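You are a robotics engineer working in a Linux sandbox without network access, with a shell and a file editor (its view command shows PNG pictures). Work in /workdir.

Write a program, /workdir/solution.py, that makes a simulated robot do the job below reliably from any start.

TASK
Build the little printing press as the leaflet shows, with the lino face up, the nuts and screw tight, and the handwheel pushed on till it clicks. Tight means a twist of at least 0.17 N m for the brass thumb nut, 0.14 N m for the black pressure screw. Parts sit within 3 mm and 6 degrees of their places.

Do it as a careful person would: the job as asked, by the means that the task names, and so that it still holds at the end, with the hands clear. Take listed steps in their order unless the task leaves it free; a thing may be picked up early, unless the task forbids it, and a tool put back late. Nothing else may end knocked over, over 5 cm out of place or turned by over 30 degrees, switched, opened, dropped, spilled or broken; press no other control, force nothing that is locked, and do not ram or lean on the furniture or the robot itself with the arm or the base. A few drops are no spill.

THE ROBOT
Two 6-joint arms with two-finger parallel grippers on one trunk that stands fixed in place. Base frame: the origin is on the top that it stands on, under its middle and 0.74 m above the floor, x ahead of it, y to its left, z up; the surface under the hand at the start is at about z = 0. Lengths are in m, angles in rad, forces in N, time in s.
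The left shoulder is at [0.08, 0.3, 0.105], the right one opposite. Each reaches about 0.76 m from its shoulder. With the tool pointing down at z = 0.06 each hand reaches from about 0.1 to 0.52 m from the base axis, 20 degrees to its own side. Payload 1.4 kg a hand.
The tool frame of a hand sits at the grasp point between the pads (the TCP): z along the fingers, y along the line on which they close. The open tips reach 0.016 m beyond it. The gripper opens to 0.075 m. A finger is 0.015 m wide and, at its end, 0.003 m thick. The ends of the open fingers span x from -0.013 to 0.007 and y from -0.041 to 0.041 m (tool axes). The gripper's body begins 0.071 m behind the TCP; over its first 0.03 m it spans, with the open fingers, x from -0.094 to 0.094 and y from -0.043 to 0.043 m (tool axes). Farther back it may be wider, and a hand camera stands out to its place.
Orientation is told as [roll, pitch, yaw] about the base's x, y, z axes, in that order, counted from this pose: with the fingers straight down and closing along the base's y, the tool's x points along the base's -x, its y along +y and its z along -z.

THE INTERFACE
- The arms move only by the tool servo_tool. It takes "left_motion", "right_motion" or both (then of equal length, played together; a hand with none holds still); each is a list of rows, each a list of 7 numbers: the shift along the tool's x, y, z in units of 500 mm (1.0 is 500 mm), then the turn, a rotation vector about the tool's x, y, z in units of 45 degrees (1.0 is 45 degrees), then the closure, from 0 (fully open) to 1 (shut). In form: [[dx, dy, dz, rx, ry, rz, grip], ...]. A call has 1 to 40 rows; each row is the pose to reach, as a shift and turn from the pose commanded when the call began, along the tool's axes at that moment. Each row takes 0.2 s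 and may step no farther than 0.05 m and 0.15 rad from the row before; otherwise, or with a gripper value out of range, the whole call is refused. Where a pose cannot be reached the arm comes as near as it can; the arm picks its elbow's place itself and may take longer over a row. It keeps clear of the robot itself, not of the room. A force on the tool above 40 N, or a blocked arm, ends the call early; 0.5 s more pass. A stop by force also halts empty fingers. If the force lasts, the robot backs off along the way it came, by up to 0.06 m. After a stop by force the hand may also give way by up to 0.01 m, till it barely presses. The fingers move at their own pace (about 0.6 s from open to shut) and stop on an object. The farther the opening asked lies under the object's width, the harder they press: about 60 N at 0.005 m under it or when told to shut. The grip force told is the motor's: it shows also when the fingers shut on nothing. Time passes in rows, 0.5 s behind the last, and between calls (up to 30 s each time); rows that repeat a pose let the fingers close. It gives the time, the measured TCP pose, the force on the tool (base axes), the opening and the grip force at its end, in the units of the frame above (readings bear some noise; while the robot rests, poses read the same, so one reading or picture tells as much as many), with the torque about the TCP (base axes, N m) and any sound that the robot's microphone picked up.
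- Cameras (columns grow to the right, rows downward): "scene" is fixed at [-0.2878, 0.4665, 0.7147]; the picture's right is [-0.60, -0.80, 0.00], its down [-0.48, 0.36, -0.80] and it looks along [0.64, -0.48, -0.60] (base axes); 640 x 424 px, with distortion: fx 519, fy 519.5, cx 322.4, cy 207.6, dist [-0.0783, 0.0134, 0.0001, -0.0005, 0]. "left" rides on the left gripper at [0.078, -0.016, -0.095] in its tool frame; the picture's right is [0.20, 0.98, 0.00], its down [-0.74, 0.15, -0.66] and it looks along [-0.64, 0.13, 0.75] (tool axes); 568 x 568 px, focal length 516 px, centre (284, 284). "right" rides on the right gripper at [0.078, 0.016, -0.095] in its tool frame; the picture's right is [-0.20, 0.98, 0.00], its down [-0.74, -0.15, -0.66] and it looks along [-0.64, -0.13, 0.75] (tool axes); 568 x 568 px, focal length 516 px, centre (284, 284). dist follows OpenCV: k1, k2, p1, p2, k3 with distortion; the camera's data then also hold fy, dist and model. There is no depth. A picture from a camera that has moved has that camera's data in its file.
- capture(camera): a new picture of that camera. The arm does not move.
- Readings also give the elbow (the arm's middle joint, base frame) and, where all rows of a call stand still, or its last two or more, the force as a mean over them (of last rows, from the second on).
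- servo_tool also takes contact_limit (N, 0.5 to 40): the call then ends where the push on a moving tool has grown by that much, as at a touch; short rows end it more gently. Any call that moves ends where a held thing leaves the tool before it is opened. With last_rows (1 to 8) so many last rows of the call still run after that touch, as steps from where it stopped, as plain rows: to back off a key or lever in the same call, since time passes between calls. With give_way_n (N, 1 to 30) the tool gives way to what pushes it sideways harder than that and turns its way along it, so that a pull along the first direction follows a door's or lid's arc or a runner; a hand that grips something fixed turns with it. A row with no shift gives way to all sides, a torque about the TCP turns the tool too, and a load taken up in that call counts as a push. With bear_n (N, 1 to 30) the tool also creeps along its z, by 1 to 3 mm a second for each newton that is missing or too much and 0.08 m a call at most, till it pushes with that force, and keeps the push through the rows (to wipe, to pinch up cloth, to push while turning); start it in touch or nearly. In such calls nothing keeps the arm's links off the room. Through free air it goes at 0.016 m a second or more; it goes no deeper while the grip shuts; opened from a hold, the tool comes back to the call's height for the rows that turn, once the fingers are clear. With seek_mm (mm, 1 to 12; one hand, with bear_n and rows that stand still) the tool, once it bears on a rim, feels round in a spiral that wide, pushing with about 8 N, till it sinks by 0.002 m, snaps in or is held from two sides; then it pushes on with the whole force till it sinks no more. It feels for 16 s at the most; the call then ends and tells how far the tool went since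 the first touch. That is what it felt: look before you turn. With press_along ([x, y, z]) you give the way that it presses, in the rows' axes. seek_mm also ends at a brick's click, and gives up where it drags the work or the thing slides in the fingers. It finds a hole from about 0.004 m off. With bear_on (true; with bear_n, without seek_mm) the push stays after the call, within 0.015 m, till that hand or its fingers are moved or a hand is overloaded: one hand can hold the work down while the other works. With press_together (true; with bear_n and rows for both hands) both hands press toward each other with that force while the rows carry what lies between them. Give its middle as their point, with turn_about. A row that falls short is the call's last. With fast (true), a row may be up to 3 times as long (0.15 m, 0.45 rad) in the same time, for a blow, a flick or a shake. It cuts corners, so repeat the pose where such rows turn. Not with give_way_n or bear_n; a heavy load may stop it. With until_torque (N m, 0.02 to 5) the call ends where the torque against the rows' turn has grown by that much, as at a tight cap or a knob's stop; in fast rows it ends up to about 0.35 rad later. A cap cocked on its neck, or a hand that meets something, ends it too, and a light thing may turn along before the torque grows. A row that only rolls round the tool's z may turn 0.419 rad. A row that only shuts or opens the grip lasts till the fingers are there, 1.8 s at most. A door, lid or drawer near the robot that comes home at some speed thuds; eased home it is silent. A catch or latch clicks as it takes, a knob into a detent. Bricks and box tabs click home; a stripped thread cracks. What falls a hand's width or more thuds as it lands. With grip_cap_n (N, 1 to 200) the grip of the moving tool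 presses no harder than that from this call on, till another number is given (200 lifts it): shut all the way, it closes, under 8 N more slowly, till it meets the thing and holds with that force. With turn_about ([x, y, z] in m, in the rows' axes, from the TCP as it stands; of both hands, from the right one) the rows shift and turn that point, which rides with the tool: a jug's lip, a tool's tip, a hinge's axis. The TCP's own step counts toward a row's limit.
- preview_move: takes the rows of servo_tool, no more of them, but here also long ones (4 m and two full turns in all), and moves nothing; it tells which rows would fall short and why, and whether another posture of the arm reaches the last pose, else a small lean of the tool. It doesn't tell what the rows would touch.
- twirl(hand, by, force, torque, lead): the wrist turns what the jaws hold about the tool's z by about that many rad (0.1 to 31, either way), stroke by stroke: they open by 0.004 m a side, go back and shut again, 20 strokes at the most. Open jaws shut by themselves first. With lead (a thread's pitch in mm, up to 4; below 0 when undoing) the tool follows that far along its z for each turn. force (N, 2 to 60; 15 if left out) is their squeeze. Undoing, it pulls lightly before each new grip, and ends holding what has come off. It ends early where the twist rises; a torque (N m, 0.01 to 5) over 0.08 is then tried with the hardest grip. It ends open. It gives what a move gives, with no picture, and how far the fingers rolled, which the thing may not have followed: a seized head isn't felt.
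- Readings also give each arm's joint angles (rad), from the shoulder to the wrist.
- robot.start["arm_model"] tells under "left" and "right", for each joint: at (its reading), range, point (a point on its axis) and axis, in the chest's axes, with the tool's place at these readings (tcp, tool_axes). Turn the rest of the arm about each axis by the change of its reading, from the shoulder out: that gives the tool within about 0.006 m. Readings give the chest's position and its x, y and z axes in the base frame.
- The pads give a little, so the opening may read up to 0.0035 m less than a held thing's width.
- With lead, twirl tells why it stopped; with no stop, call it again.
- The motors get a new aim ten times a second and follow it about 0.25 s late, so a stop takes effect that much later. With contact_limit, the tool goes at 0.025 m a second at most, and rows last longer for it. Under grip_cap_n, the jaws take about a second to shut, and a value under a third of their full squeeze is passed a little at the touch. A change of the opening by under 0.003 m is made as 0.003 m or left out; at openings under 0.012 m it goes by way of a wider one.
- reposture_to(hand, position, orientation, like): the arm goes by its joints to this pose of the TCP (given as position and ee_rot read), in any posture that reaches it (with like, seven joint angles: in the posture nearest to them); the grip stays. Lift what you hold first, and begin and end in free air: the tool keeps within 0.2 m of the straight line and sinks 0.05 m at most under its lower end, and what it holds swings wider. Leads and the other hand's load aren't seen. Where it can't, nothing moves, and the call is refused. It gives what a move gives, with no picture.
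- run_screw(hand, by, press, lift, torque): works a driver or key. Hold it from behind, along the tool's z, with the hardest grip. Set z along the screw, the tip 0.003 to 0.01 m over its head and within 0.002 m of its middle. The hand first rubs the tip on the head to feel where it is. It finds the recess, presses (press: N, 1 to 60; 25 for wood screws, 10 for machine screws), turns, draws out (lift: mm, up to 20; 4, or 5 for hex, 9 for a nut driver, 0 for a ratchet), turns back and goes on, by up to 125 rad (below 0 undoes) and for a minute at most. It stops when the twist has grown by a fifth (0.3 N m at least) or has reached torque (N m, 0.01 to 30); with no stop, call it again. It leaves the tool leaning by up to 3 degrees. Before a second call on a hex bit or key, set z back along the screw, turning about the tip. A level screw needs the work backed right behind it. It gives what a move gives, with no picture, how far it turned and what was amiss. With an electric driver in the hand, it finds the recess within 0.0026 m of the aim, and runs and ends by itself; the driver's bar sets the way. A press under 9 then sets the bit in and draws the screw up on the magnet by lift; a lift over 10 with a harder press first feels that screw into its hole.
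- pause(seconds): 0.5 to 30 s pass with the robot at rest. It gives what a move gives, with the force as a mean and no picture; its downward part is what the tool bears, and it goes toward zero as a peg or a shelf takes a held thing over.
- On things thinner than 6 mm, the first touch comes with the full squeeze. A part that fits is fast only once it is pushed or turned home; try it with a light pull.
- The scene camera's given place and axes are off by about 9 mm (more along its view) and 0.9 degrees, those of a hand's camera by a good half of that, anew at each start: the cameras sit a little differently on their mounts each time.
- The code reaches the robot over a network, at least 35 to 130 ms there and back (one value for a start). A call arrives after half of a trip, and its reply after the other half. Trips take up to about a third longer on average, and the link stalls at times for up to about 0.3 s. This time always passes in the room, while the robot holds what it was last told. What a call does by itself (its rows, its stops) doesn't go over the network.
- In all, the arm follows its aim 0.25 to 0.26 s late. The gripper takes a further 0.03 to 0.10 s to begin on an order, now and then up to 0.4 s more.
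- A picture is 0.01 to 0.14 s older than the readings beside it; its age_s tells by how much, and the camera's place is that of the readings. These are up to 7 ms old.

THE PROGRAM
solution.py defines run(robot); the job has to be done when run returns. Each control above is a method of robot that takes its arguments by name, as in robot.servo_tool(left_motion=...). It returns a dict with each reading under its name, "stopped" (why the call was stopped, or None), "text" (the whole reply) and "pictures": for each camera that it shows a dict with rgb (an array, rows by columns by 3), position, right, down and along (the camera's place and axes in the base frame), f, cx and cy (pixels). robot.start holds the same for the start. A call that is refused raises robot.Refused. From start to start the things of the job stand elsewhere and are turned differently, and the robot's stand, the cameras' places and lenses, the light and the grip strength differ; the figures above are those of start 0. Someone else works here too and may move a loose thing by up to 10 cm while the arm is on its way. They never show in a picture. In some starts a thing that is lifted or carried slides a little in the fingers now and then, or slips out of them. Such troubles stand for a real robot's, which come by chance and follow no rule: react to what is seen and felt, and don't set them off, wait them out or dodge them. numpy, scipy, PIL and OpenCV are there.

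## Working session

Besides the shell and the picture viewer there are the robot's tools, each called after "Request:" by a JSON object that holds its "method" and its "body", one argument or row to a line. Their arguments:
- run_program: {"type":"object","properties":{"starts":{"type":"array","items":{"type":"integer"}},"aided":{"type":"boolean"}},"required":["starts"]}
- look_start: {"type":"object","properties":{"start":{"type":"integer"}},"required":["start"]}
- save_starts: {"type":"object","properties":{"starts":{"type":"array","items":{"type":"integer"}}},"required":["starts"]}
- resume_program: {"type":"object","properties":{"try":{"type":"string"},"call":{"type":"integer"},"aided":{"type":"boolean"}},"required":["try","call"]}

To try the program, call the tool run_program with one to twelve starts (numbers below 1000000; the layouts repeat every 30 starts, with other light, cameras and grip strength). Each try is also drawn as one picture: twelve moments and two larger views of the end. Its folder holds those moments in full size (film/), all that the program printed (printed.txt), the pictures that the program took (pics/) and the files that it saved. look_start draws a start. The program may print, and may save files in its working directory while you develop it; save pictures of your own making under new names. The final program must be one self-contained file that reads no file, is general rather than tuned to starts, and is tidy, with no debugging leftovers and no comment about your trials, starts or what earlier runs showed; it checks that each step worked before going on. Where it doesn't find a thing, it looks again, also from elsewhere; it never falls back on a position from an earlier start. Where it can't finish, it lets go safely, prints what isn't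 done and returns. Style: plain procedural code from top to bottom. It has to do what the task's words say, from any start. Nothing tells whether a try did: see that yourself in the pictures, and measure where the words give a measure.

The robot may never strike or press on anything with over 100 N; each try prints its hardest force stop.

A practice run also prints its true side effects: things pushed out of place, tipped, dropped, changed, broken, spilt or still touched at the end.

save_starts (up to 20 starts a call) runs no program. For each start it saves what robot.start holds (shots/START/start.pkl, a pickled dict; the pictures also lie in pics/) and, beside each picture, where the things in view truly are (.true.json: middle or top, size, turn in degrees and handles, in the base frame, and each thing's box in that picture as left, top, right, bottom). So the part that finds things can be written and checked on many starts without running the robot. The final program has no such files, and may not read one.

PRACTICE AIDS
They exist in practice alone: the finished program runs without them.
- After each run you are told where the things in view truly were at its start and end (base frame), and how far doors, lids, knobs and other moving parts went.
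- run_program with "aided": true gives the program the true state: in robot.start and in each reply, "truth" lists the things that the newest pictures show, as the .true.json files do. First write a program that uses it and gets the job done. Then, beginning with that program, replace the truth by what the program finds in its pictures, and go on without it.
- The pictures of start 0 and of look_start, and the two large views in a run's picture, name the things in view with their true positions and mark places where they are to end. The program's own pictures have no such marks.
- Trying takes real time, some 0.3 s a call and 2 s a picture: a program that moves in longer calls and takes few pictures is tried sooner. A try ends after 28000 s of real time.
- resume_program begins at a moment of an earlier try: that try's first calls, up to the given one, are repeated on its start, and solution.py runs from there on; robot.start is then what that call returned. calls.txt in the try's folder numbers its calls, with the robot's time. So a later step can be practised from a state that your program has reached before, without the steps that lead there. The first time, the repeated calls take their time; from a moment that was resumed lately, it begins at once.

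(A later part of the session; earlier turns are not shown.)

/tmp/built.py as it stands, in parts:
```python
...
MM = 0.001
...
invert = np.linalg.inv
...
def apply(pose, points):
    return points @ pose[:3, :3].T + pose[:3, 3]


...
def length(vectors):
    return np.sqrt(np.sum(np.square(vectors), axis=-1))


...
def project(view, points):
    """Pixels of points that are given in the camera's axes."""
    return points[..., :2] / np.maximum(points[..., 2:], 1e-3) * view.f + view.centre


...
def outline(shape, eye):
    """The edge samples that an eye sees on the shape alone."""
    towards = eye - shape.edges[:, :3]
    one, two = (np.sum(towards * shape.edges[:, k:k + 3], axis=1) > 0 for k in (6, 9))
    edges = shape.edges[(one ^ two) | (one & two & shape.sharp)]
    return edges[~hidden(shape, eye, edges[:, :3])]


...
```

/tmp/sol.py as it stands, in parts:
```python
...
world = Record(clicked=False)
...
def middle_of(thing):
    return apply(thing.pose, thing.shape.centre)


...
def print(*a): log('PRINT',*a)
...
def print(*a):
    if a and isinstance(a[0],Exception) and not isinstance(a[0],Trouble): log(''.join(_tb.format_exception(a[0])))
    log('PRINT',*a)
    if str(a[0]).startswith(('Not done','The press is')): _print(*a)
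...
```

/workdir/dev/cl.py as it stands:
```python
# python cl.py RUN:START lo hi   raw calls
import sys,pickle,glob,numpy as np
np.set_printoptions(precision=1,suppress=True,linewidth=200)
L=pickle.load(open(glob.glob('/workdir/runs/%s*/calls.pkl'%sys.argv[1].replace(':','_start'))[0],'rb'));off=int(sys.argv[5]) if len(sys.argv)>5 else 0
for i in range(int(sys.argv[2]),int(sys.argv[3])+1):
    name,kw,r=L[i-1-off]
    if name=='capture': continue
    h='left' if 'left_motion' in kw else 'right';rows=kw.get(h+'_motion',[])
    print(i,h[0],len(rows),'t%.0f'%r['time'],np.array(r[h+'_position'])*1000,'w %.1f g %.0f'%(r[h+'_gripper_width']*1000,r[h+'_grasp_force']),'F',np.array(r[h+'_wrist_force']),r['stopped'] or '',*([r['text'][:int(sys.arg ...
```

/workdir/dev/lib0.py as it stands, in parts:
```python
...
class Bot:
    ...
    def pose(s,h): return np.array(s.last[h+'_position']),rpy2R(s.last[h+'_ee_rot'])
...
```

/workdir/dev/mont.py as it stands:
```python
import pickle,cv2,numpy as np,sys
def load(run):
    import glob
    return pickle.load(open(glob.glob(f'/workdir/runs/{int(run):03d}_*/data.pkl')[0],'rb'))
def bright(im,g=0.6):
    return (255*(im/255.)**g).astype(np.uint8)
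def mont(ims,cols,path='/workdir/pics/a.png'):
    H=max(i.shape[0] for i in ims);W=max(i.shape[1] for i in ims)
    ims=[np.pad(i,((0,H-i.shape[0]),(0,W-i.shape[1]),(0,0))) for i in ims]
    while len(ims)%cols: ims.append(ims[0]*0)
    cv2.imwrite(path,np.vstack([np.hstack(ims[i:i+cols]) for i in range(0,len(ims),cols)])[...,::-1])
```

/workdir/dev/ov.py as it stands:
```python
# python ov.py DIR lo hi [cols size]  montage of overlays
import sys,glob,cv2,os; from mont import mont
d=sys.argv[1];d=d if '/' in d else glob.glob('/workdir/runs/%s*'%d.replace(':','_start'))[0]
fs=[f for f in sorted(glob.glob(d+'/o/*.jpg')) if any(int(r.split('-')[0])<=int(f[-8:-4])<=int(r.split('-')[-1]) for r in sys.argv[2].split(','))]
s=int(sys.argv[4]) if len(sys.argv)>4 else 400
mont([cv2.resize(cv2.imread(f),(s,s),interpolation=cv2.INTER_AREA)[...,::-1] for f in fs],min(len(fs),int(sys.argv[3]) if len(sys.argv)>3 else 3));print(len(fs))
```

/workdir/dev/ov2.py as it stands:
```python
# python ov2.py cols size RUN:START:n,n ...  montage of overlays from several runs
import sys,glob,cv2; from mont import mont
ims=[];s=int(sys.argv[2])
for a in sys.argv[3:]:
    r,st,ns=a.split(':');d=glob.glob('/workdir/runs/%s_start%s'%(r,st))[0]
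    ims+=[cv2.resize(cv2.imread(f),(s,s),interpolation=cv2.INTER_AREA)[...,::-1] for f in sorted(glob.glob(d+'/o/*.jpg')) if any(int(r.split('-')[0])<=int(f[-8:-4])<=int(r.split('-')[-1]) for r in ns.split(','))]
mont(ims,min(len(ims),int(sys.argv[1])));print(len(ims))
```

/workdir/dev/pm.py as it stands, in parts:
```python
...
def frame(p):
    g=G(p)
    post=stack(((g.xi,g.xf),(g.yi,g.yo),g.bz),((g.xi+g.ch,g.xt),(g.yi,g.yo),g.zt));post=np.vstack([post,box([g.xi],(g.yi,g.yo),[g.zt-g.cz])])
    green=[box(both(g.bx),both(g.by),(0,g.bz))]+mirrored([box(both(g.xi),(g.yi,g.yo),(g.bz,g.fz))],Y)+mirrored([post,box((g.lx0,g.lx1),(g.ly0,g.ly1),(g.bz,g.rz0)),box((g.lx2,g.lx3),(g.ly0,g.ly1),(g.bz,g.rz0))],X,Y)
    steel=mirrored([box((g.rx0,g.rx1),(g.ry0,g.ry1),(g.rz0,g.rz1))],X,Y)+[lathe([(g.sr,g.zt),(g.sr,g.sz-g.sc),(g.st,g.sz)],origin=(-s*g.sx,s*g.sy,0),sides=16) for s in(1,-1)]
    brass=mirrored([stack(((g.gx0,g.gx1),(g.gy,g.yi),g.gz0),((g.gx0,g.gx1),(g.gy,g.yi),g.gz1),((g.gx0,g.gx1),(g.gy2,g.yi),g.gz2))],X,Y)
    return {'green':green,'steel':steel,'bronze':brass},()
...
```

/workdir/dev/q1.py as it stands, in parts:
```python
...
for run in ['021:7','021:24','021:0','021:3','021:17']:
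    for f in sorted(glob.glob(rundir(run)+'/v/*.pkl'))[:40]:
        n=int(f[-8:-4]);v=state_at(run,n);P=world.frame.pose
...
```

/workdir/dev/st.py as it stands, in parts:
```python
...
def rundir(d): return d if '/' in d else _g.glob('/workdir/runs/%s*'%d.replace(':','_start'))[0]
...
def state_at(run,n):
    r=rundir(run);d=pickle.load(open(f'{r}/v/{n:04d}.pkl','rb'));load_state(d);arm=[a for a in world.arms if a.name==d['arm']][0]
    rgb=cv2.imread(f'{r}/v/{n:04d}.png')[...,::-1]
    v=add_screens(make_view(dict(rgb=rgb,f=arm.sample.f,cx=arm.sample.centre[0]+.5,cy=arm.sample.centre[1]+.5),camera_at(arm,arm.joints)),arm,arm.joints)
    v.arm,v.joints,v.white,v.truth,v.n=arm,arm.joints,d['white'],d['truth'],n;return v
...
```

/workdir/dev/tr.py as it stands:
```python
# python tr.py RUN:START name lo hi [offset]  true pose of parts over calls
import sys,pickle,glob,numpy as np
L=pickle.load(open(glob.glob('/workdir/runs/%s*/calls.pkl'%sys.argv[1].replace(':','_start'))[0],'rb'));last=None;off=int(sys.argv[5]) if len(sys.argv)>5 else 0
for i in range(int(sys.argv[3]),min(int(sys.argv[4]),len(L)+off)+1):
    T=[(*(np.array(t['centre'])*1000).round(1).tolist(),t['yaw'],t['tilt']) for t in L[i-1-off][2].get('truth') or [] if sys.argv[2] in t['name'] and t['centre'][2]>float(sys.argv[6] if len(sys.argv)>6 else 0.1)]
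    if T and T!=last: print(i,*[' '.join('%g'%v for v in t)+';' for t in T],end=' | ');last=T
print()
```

View /workdir/pics/a.png

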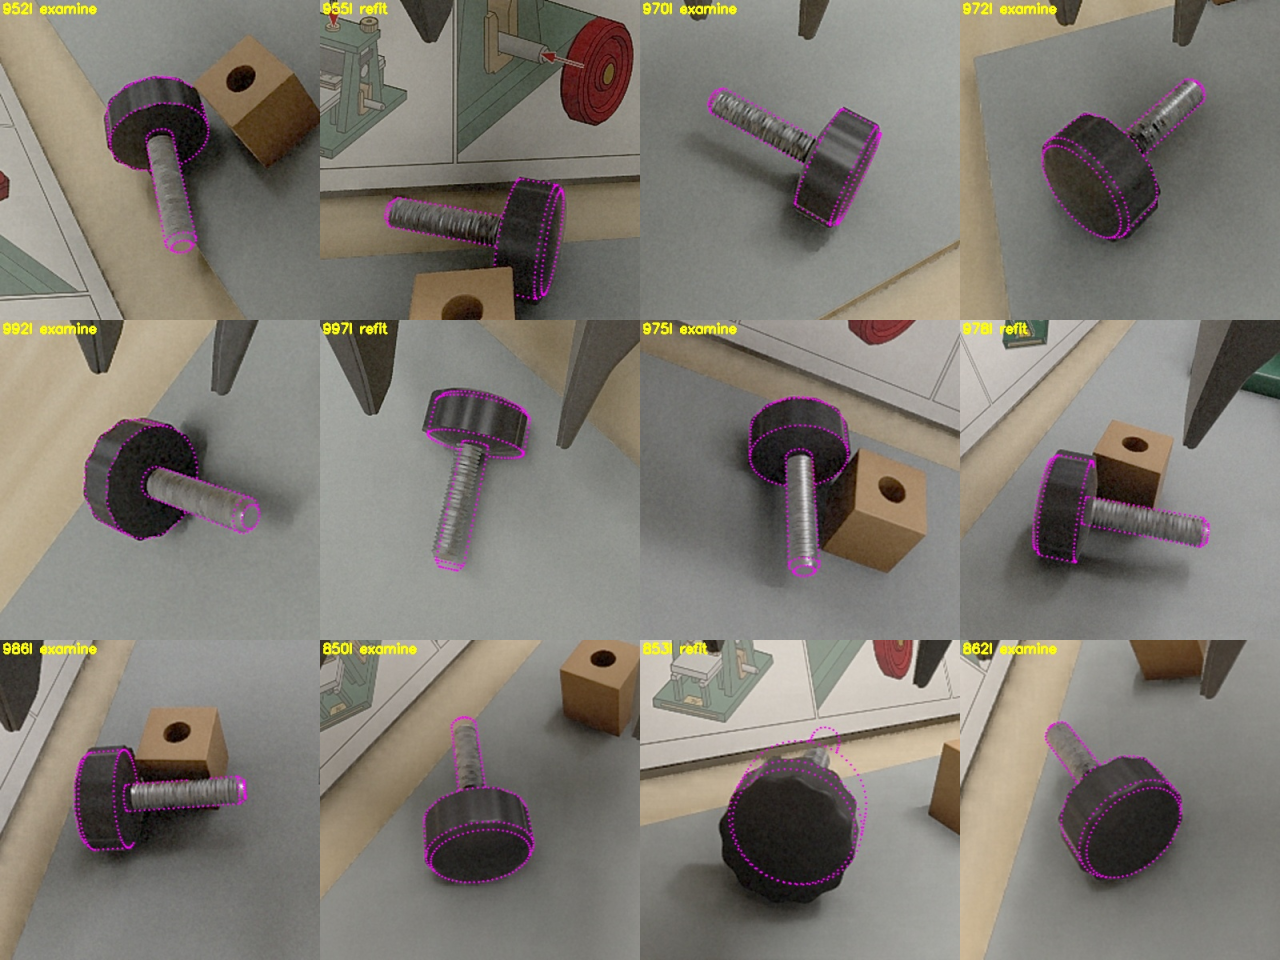

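```bash
cd /workdir/dev; export OMP_NUM_THREADS=1 OPENBLAS_NUM_THREADS=1; cat > zoom.py <<'E'
# python zoom.py cols size kind RUN:START:n,n ...  raw crops round a part
from st import *
from mont import mont
ims=[];s=int(sys.argv[2])
for a in sys.argv[4:]:
    r,st,ns=a.split(':')
    for n in map(int,ns.split(',')):
        v=state_at(r+':'+st,n);ps=[p for p in world.parts if p.kind.name==sys.argv[3] and (p.state!='fitted')] or [p for p in world.parts if p.kind.name==sys.argv[3]]
        p=min(ps,key=lambda p:length(middle_of(p)-v.pose[:3,3]));u=project(v,apply(invert(v.pose)@p.pose,p.shape.cloud));c=(u.min(0)+u.max(0))/2;rr=min(284,(u.max(0)-u.min(0)).max()*0.6+float(os.environ.get('PAD',12)));c=(c.clip(rr,568-rr)-rr).astype(int);rr=int(2*rr)
        im=(255*(v.rgb/255.)**0.55).astype(np.uint8)[c[1]:c[1]+rr,c[0]:c[0]+rr];im=np.ascontiguousarray(cv2.resize(im,(s,s),interpolation=cv2.INTER_CUBIC)[::-1,::-1]);cv2.putText(im,'%s:%d'%(st,n),(3,16),0,0.55,(255,255,0),2);ims.append(im)
mont(ims,min(len(ims),int(sys.argv[1])))
E
python zoom.py 3 420 screw 027:0:955,957,997 027:2:978,980 027:29:853
```

```text
Traceback (most recent call last):
  File "/workdir/dev/zoom.py", line 8, in <module>
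    v=state_at(r+':'+st,n);ps=[p for p in world.parts if p.kind.name==sys.argv[3] and (p.state!='fitted')] or [p for p in world.parts if p.kind.name==sys.argv[3]]
  File "/workdir/dev/st.py", line 17, in state_at
    r=rundir(run);d=pickle.load(open(f'{r}/v/{n:04d}.pkl','rb'));load_state(d);arm=[a for a in world.arms if a.name==d['arm']][0]
                                ~~~~^^^^^^^^^^^^^^^^^^^^^^^^^^^
FileNotFoundError: [Errno 2] No such file or directory: '/workdir/runs/027_start24/v/0980.pkl'
```

View /workdir/pics/a.png

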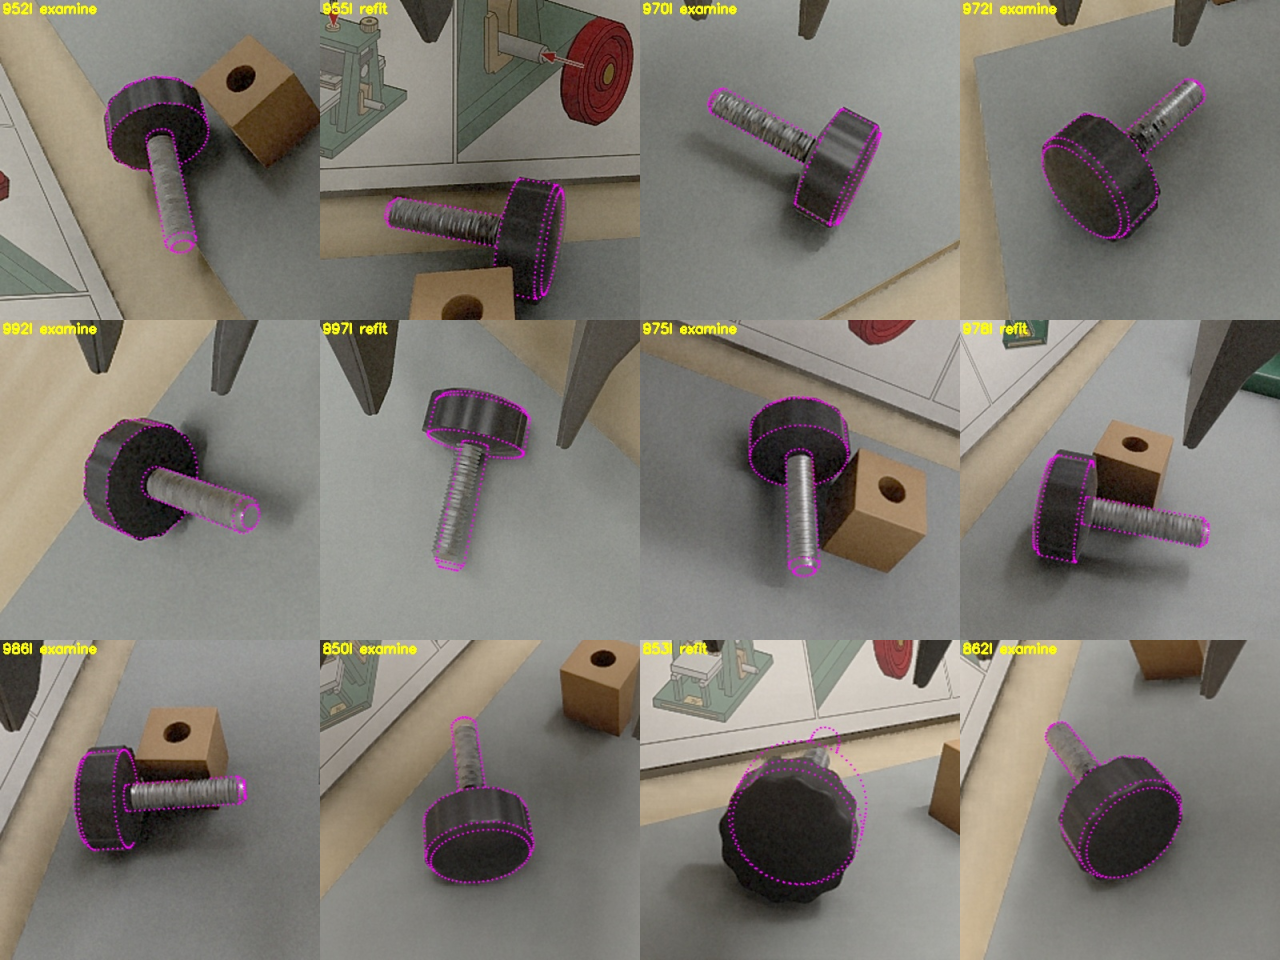

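```bash
cd /workdir/dev; export OMP_NUM_THREADS=1 OPENBLAS_NUM_THREADS=1; sed -i "s#'/workdir/runs/%s\*'%d.replace#'/workdir/runs/%s'%d.replace#" st.py ov.py; sed -i "s#runs/%s\*/calls.pkl#runs/%s/calls.pkl#" cl.py tr.py; python zoom.py 3 420 screw 027:0:955,957,997 027:2:978,980 027:29:853
```

```text
(no output)
```

View /workdir/pics/a.png

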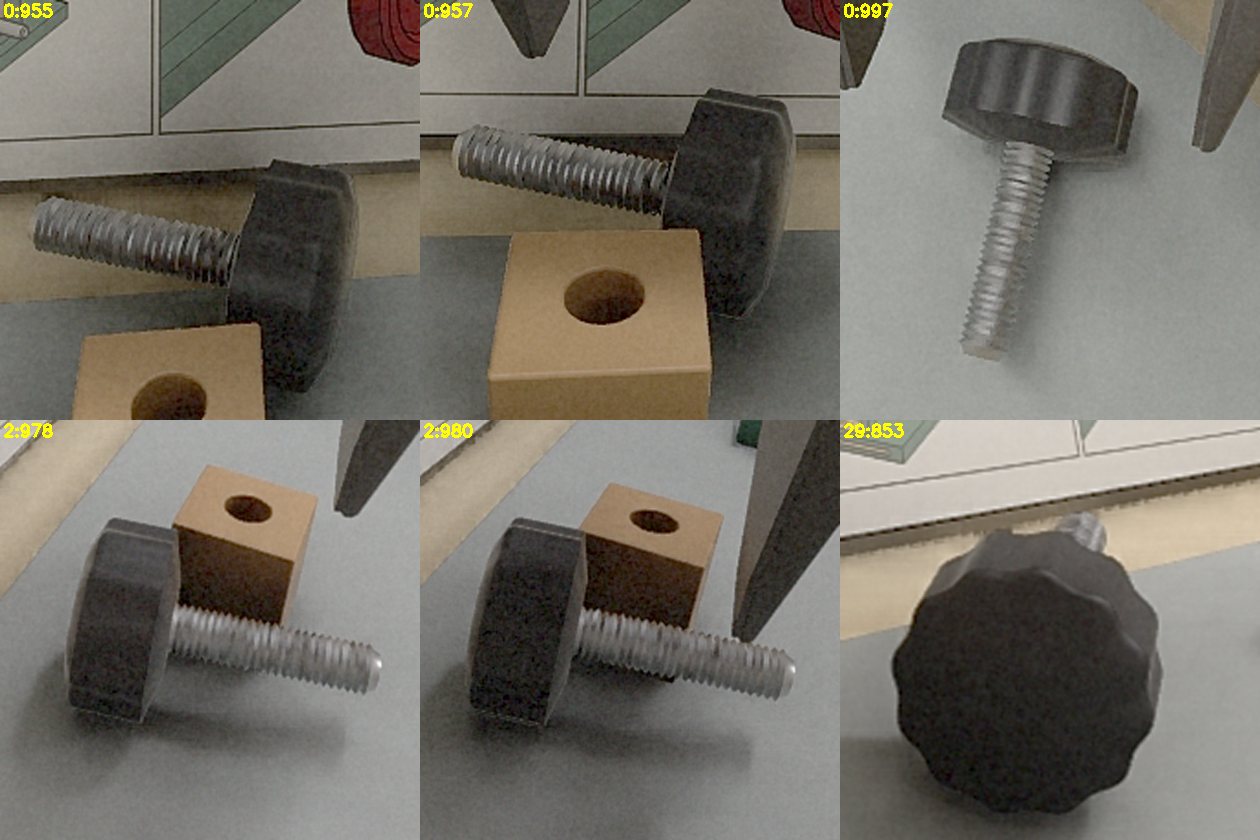

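```bash
cd /workdir/dev; export OMP_NUM_THREADS=1 OPENBLAS_NUM_THREADS=1; cat > q2.py <<'E'
import pickle,glob,numpy as np
for f in sorted(glob.glob('/workdir/runs/02[17]*/calls.pkl')):
    L=pickle.load(open(f,'rb'));o={};F=None
    for name,kw,r in L:
        for t in r.get('truth') or []:
            if t['name']=='press frame' and F is None: F=np.array(t['centre'])*[1,1,0]
            if 'leaflet' in t['name'] or (t['name']=='black pressure screw' and f.endswith('start2/calls.pkl')): o.setdefault(t['name'],[]).append(t)
    for n,ts in o.items(): print(f.split('/')[3],n,*[(((np.array(t['centre'])-F)*1000).round().tolist(),t['yaw'],t['tilt']) for t in (ts[0],ts[-1])],ts[0]['size'])
E
python q2.py
cat > q3.py <<'E'
# python q3.py RUN:START lo hi x y z(rel mm) : views that show a place, with the keep-out drawn
from st import *
from mont import mont
ims=[];run=sys.argv[1];P=np.array(list(map(float,sys.argv[4:7])))*MM
for f in sorted(glob.glob(rundir(run)+'/v/*.pkl')):
    n=int(f[-8:-4])
    if not int(sys.argv[2])<=n<=int(sys.argv[3]): continue
    v=state_at(run,n);c=apply(invert(v.pose)@world.frame.pose,P);u=project(v,c)
    if c[2]>0 and (abs(u-(284,200))<(220,160)).all() and length(c)<0.45:
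        im=np.ascontiguousarray((255*(v.rgb/255.)**0.6).astype(np.uint8));s=world.fixtures[2]
        for q in project(v,apply(invert(v.pose)@s.pose,outline(s.shape,apply(invert(s.pose),v.pose[:3,3]))[:,:3])): cv2.circle(im,tuple(q.clip(-9,999).astype(int)),2,(255,0,255),-1)
        im=np.ascontiguousarray(im[::-1,::-1]);cv2.putText(im,str(n),(3,16),0,0.55,(255,255,0),2);ims.append(cv2.resize(im,(420,420),interpolation=cv2.INTER_AREA))
        if len(ims)==int(sys.argv[7]): break
mont(ims,3)
E
python q3.py 027:16 30 700 146 -213 10 3
```

```text
021_start0 press leaflet ([255.0, 50.0, 133.0], -90.0, 0) ([255.0, 50.0, 133.0], -90.0, 0) [0.42, 0.193, 0.265]
021_start17 press leaflet ([255.0, 50.0, 133.0], -90.0, 0) ([255.0, 50.0, 133.0], -90.0, 0) [0.42, 0.193, 0.265]
021_start3 press leaflet ([247.0, 67.0, 133.0], -91.0, 0) ([247.0, 67.0, 133.0], -91.0, 0) [0.42, 0.193, 0.265]
021_start7 press leaflet ([247.0, 32.0, 133.0], -91.0, 0) ([247.0, 32.0, 133.0], -91.0, 0) [0.42, 0.193, 0.265]
021_start8 press leaflet ([248.0, 126.0, 133.0], -91.0, 0) ([248.0, 126.0, 133.0], -91.0, 0) [0.42, 0.193, 0.265]
027_start0 press leaflet ([255.0, 50.0, 133.0], -90.0, 0) ([255.0, 50.0, 133.0], -90.0, 0) [0.42, 0.193, 0.265]
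027_start11 press leaflet ([255.0, 50.0, 133.0], -90.0, 0) ([255.0, 50.0, 133.0], -90.0, 0) [0.42, 0.193, 0.265]
027_start15 press leaflet ([255.0, 50.0, 133.0], -90.0, 0) ([255.0, 50.0, 133.0], -90.0, 0) [0.42, 0.193, 0.265]
027_start16 press leaflet ([255.0, 50.0, 133.0], -90.0, 0) ([255.0, 50.0, 133.0], -90.0, 0) [0.42, 0.193, 0.265]
027_start17 press leaflet ([255.0, 50.0, 133.0], -90.0, 0) ([258.0, 50.0, 133.0], -89.0, 0) [0.42, 0.193, 0.265]
027_start2 black pressure screw ([86.0, 189.0, 21.0], -169.0, 90) ([92.0, 182.0, 21.0], -85.0, 90) [0.03, 0.03, 0.048]
027_start2 press leaflet ([247.0, 99.0, 133.0], -90.0, 0) ([247.0, 99.0, 133.0], -90.0, 0) [0.42, 0.193, 0.265]
027_start20 press leaflet ([252.0, 40.0, 133.0], -91.0, 0) ([252.0, 40.0, 133.0], -91.0, 0) [0.42, 0.193, 0.265]
027_start24 press leaflet ([255.0, 50.0, 133.0], -90.0, 0) ([255.0, 50.0, 133.0], -90.0, 0) [0.42, 0.193, 0.265]
027_start26 press leaflet ([254.0, 66.0, 133.0], -90.0, 0) ([254.0, 66.0, 133.0], -90.0, 0) [0.42, 0.193, 0.265]
027_start29 press leaflet ([255.0, 50.0, 133.0], -90.0, 0) ([255.0, 50.0, 133.0], -90.0, 0) [0.42, 0.193, 0.265]
027_start8 press leaflet ([248.0, 126.0, 133.0], -91.0, 0) ([248.0, 126.0, 133.0], -91.0, 0) [0.42, 0.193, 0.265]
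```

View /workdir/pics/a.png

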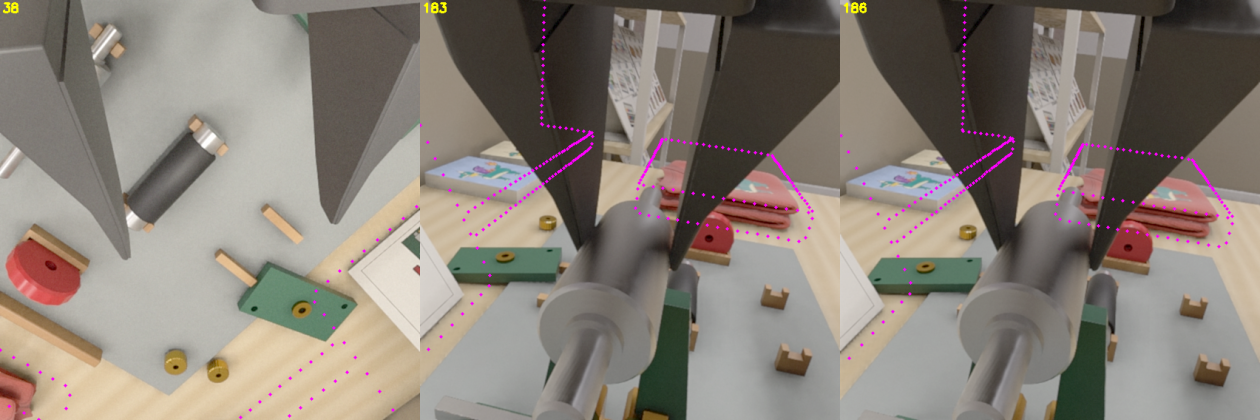

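```bash
cd /workdir/dev; W=150 ./lg 027:24 440 498 | cut -c1-140 | head -52; python tr.py 027:24 nut 445 500
```

```text
442 refit True 0.84/1.00/0.94 [8.2 -355.7 -2.1 -3.5 2.4 -54.7]
443 glide [1.6 0.3 0.5]
444 refit True 0.77/0.95/0.96 [8 -357.6 -2.8 -3.9 0.1 -54.6]
445 press [0 0.8 0.3] F [-0.8 -0.3 -0.8]
446 fingers 0 -> 20.4
448 held 0.61 [-7.6 4.3 21.4 38.6 144.9 -11]
450 glide [-0.7 -0.4 -1.9]
454 measure 0.81/0.65:0.88 0.77/0.51:0.88 [-21.7 39.2 158.7 0.5 4.8 75.3] grasp [-4.9 2.9 19.5]
455 glide [-0.3 -1.2 -0.6]
457 measure 0.77/0.65:0.77 0.80/0.36:0.88 [-18.6 39.6 158.9 0.3 0.2 75] grasp [-4.8 2.9 19.5]
458 glide [-0 1.2 0.4]
460 measure 0.80/0.65:0.86 0.62/0.38:0.86 [-18.4 42 149.7 -0.1 0 74.9] grasp [-4.8 2.8 19.5]
461 glide [0.6 1 -0.4]
463 measure 0.78/0.65:0.70 0.59/0.38:0.82 [-17.8 41.9 148.8 -0.1 -0.1 75] grasp [-4.8 2.8 19.5]
464 press [1.9 2 8.7] F [1 0.5 2.5]
465 glide [-0.8 -0.1 -0.6]
467 measure 0.78/0.65:0.76 0.63/0.35:0.82 [-19.7 40.7 149.1 -0.5 0.5 74.9] grasp [-4.8 2.8 19.4]
468 glide [0.2 -0.9 -0]
470 measure 0.74/0.65:0.76 0.45/0.38:0.83 [-19.1 40.5 149.2 -0.2 0.2 75.3] grasp [-4.8 2.8 19.4]
471 press [3 2.3 8.9] F [-1 0 1.3]
472 glide [0.2 -0.7 -0.5]
474 measure 0.78/0.65:0.77 0.58/0.40:0.83 [-17.4 40.3 148.6 0.1 0.6 74.8] grasp [-4.8 2.6 19.3]
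475 glide [-0.1 -0.3 -0.5]
477 measure 0.77/0.65:0.75 0.56/0.37:0.83 [-18.6 40.1 148.8 -0.3 0.1 75] grasp [-4.8 2.7 19.3]
478 press [2.2 2.5 8.8] F [-1.6 -1.6 0]
479 glide [-0.3 1.5 2.1]
481 measure 0.76/0.65:0.79 0.79/0.42:0.86 [-18.5 43.6 150.9 0.3 -0.4 75.2] grasp [-5.3 3.2 19.5]
482 glide [-0 0.4 0.5]
484 measure 0.76/0.65:0.80 0.40/0.38:0.88 [-19.7 41.2 150.3 0.1 0.1 75.2] grasp [-4.8 2.8 19.3]
485 glide [-0.2 0.2 -0.5]
487 measure 0.77/0.65:0.76 0.58/0.37:0.81 [-17.8 40.6 148.5 0.2 -0 74.8] grasp [-4.7 2.6 19.2]
488 press [3.4 1.2 8.6] F [0.4 0.9 3.3]
489 glide [-0.3 0.7 0.4]
491 measure 0.77/0.65:0.87 0.61/0.38:0.85 [-18.3 41.5 149.8 -0.4 0.3 74.9] grasp [-5.1 3 19.3]
492 press [2.8 1.7 8.7] F [1.3 0.8 3]
493 glide [0.4 -0.9 -0.2]
495 measure 0.74/0.65:0.74 0.56/0.39:0.82 [-18.8 40.6 149.6 -0.4 0.2 75.1] grasp [-5.2 3 19.2]
496 press [1.9 2.7 8.8] F [2.9 3 3.8]
497 PRINT the nut does not go in
449 359 8 179 61 3; | 450 359 10 172 61 3; | 455 362 10 172 61 1; | 458 362 12 162 61 2; | 461 363 12 161 61 2; | 464 365 13 159 61 3; | 465 361 11 161 61 1; | 468 362 11 162 61 1; | 471 366 14 159 61 3; | 472 363 10 161 61 1; | 475 362 11 161 61 1; | 478 365 16 159 61 3; | 479 361 13 164 61 2; | 482 361 12 163 61 2; | 485 363 11 161 61 2; | 488 366 13 159 60 3; | 489 362 12 162 61 1; | 492 366 14 159 61 3; | 493 362 11 162 61 1; | 496 365 13 159 61 3; | 497 364 13 177 61 3; | 498 365 13 177 61 3; | 
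```

```bash
cd /workdir/dev; W=130 ./lg 027:29 866 922 "measure|press|PRINT|held|fingers" | head -24; python tr.py 027:29 screw 875 922; python tr.py 027:29 bridge 875 922; echo; W=130 ./lg 027:8 1110 1170 "measure|press|PRINT|held|fingers" | head -14; python tr.py 027:8 screw 1120 1150; python tr.py 027:8 bridge 1120 1130; for s in 0 2 8 11 15 17 20 24 29; do echo -n "$s: "; awk '/checkpoint s9/{f=1} f&&/press/{printf "%s ",$0} /checkpoint s12/{exit}' /workdir/runs/027_start$s/log.txt | grep -aoE "press \[[^]]*\]" | sed -E 's/press \[ *//; s/\]//; s/ +/ /g' | awk '{printf "%.0f ",$3}'; echo; done
```

```text
868 press [-0.5 -0.4 -0.3] F [-1.7 0.4 -0.6]
869 fingers 0 -> 29.1
871 held 0.62 [11.4 -2.7 47.8 -15.9 -120.9 -8.9]
878 measure 0.59/0.85:0.91 0.87/0.83:0.74 [1 1.3 150.6 2.3 -3.3 89.9] grasp [13.3 -3.3 49.4]
881 measure 0.66/0.85:0.90 0.86/0.81:0.81 [0.8 0.7 137 0.4 -0.6 90.1] grasp [13.1 -3.3 49.1]
882 press [-0.5 0.3 3.6] F [-2.6 -0.2 0.3]
885 measure 0.67/0.85:0.91 0.64/0.80:0.78 [-1.7 -1.9 141.1 -1.6 6.2 89.8] grasp [11.5 -2.7 49.2]
888 measure 0.65/0.84:0.87 0.63/0.81:0.75 [-3.1 -2.1 139.1 0.1 2.8 89.6] grasp [11.5 -2.6 50]
891 measure 0.62/0.83:0.84 0.67/0.79:0.76 [-0 0.9 137.8 0.1 0.6 90.3] grasp [11.4 -2.6 49.9]
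892 press [0.3 -0.4 8.7] F [-2.1 0.9 -0.3]
895 measure 0.60/0.83:0.91 0.74/0.81:0.75 [1 0.4 139 -0.4 -0.1 90.2] grasp [11.5 -2.4 49.9]
898 measure 0.60/0.84:0.92 0.68/0.79:0.77 [-0.9 0.1 137.5 0 -0.1 90] grasp [11.5 -2.6 50]
899 press [-0.7 -0.4 8.6] F [3 -0.8 1.4]
902 measure 0.62/0.84:0.92 0.68/0.78:0.75 [1 -0.4 139.5 -0.7 -0.3 90.2] grasp [11.4 -2.5 49.9]
905 measure 0.64/0.83:0.94 0.61/0.81:0.78 [-0.8 1.3 138.9 0.5 -2.3 90] grasp [11.7 -2.7 50]
908 measure 0.58/0.83:0.90 0.68/0.80:0.77 [-0.1 -0.7 140.3 -1.1 0.5 89.9] grasp [11.6 -2.7 50]
909 press [-1.4 -1.2 8.2] F [-5.7 1 -1.1]
912 measure 0.65/0.84:0.87 0.68/0.79:0.76 [-0.5 -0 139.2 -0.8 0.6 90.2] grasp [11.4 -2.7 49.9]
913 press [-0.5 -1.2 8.5] F [-3.6 0.3 0.6]
916 measure 0.63/0.83:0.85 0.65/0.78:0.74 [0.1 0.1 136.4 0.2 0.5 90.3] grasp [11.4 -2.6 49.9]
919 measure 0.60/0.83:0.90 0.70/0.80:0.72 [0.4 0.2 139 -0.3 -0.4 90.1] grasp [11.5 -2.6 49.9]
920 press [-1.2 -1.3 8.5] F [-1.9 0.2 0.6]
921 PRINT the screw does not go in
875 381 -30 181 90 3; | 879 381 -30 168 90 0; | 882 380 -29 161 90 1; | 883 380 -29 171 90 1; | 886 379 -30 169 90 5; | 889 382 -28 168 90 7; | 892 381 -30 166 90 7; | 893 382 -28 169 90 8; | 896 381 -29 167 90 8; | 899 381 -31 166 90 7; | 900 382 -29 169 90 8; | 903 380 -29 169 90 8; | 906 381 -29 170 90 6; | 909 380 -30 166 90 6; | 910 381 -28 169 90 6; | 913 380 -30 166 90 7; | 914 382 -29 166 90 7; | 917 382 -29 169 90 8; | 920 381 -31 166 90 7; | 921 381 -31 186 90 7; | 
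875 380 -30 135 -90 0; | 

1111 measure 0.65/0.84:0.61 0.48/0.59:0.79 [-0.3 1.7 140.3 1.7 -0.9 135.2] grasp [11.5 1 42.4]
1114 measure 0.64/0.84:0.69 0.41/0.63:0.82 [-1.6 -0 138.3 6.3 -0.8 134.7] grasp [13.1 0.8 41.4]
1117 measure 0.59/0.84:0.72 0.41/0.64:0.84 [-2.5 -2 137.9 0.3 -0.1 134.5] grasp [13 0.8 41.4]
1120 measure 0.58/0.84:0.66 0.59/0.60:0.84 [-0.3 -0.2 140 -0.9 0.4 134.8] grasp [12 0.7 41.7]
1121 press [1.1 -1.2 7.7] F [-0.1 -1.7 -0.2]
1124 measure 0.62/0.84:0.69 0.44/0.65:0.81 [2.6 -1.6 138.7 -0.9 -0.7 134.7] grasp [12.7 0.8 41.5]
1127 measure 0.58/0.85:0.75 0.43/0.65:0.76 [-0.1 -0.9 138.7 -0.1 -0.5 134.2] grasp [13.1 0.9 41.3]
1128 press [1.8 -1.9 9.5] F [-1.5 1.4 -0.1]
1131 measure 0.62/0.84:0.78 0.52/0.64:0.78 [0.7 -1.4 139.9 -0.8 -0.1 134.6] grasp [13 1.1 41.4]
1132 press [1.8 -1.2 9.6] F [0.7 -0.5 1.5]
1135 measure 0.59/0.84:0.55 0.56/0.62:0.82 [-0.9 -0.6 140.3 -0.8 -0.7 135] grasp [13 1 41.4]
1138 measure 0.62/0.84:0.66 0.58/0.65:0.82 [0.5 -2 140.9 -1 -0.1 134.1] grasp [12.8 0.9 41.4]
1139 press [0.8 -2.3 9.6] F [-1.5 2.4 -1.3]
1142 measure 0.62/0.84:0.77 0.55/0.63:0.81 [0.9 -2.5 141 -1.4 -0.3 134.7] grasp [12.8 0.9 41.5]
1120 378 -75 168 134 4; | 1121 379 -78 164 133 5; | 1122 378 -76 167 134 4; | 1125 375 -75 167 134 4; | 1128 377 -78 166 134 6; | 1129 376 -75 168 134 4; | 1132 377 -78 166 134 6; | 1133 375 -75 168 134 4; | 1136 376 -76 169 134 4; | 1139 376 -78 166 134 6; | 1140 376 -76 169 134 4; | 1143 375 -74 167 134 4; | 1146 375 -78 170 133 4; | 1149 374 -76 167 134 4; | 
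1120 381 -80 135 90 0; | 
0: 1 8 8 8 8 8 1 0 1 8 8 9 8 1 1 1 
2: -1 9 9 8 8 1 1 1 8 8 8 8 8 9 0 9 1 2 -2 
8: 1 1 1 -0 9 8 9 8 9 8 4 6 6 0 13 -0 2 1 -0 8 10 10 10 10 8 0 6 6 6 7 -0 10 12 8 4 8 7 
11: -1 9 9 9 9 9 9 1 8 8 9 9 9 9 -1 9 10 9 10 9 9 -0 0 0 1 1 1 1 1 1 
15: 
17: -1 9 9 8 9 9 9 -1 8 9 9 9 8 1 1 -2 9 9 9 8 9 9 3 1 1 -1 -1 3 4 6 5 7 3 3 -2 4 0 6 7 5 10 10 10 -0 2 2 
20: 2 9 9 9 9 9 9 -0 6 8 10 10 10 10 -2 9 9 9 8 9 8 -0 8 2 2 -0 0 0 2 7 8 1 2 
24: 0 9 9 9 9 9 9 -1 8 9 9 9 9 9 2 8 11 10 9 9 10 0 1 1 0 8 8 8 9 9 8 1 9 9 9 9 9 8 -0 9 9 9 9 9 9 5 -1 9 9 8 9 9 5 -1 8 9 9 8 10 10 1 8 4 -1 2 1 
29: 1 1 1 -0 1 2 2 -0 4 9 9 8 8 8 -2 11 4 4 4 7 7 
```

```bash
cd /workdir/dev; export OMP_NUM_THREADS=1 OPENBLAS_NUM_THREADS=1; python ov2.py 4 320 027:29:880-881,897-898 027:8:1126-1127 027:24:456-457,462-463 027:20:1180-1186
```

```text
15
```

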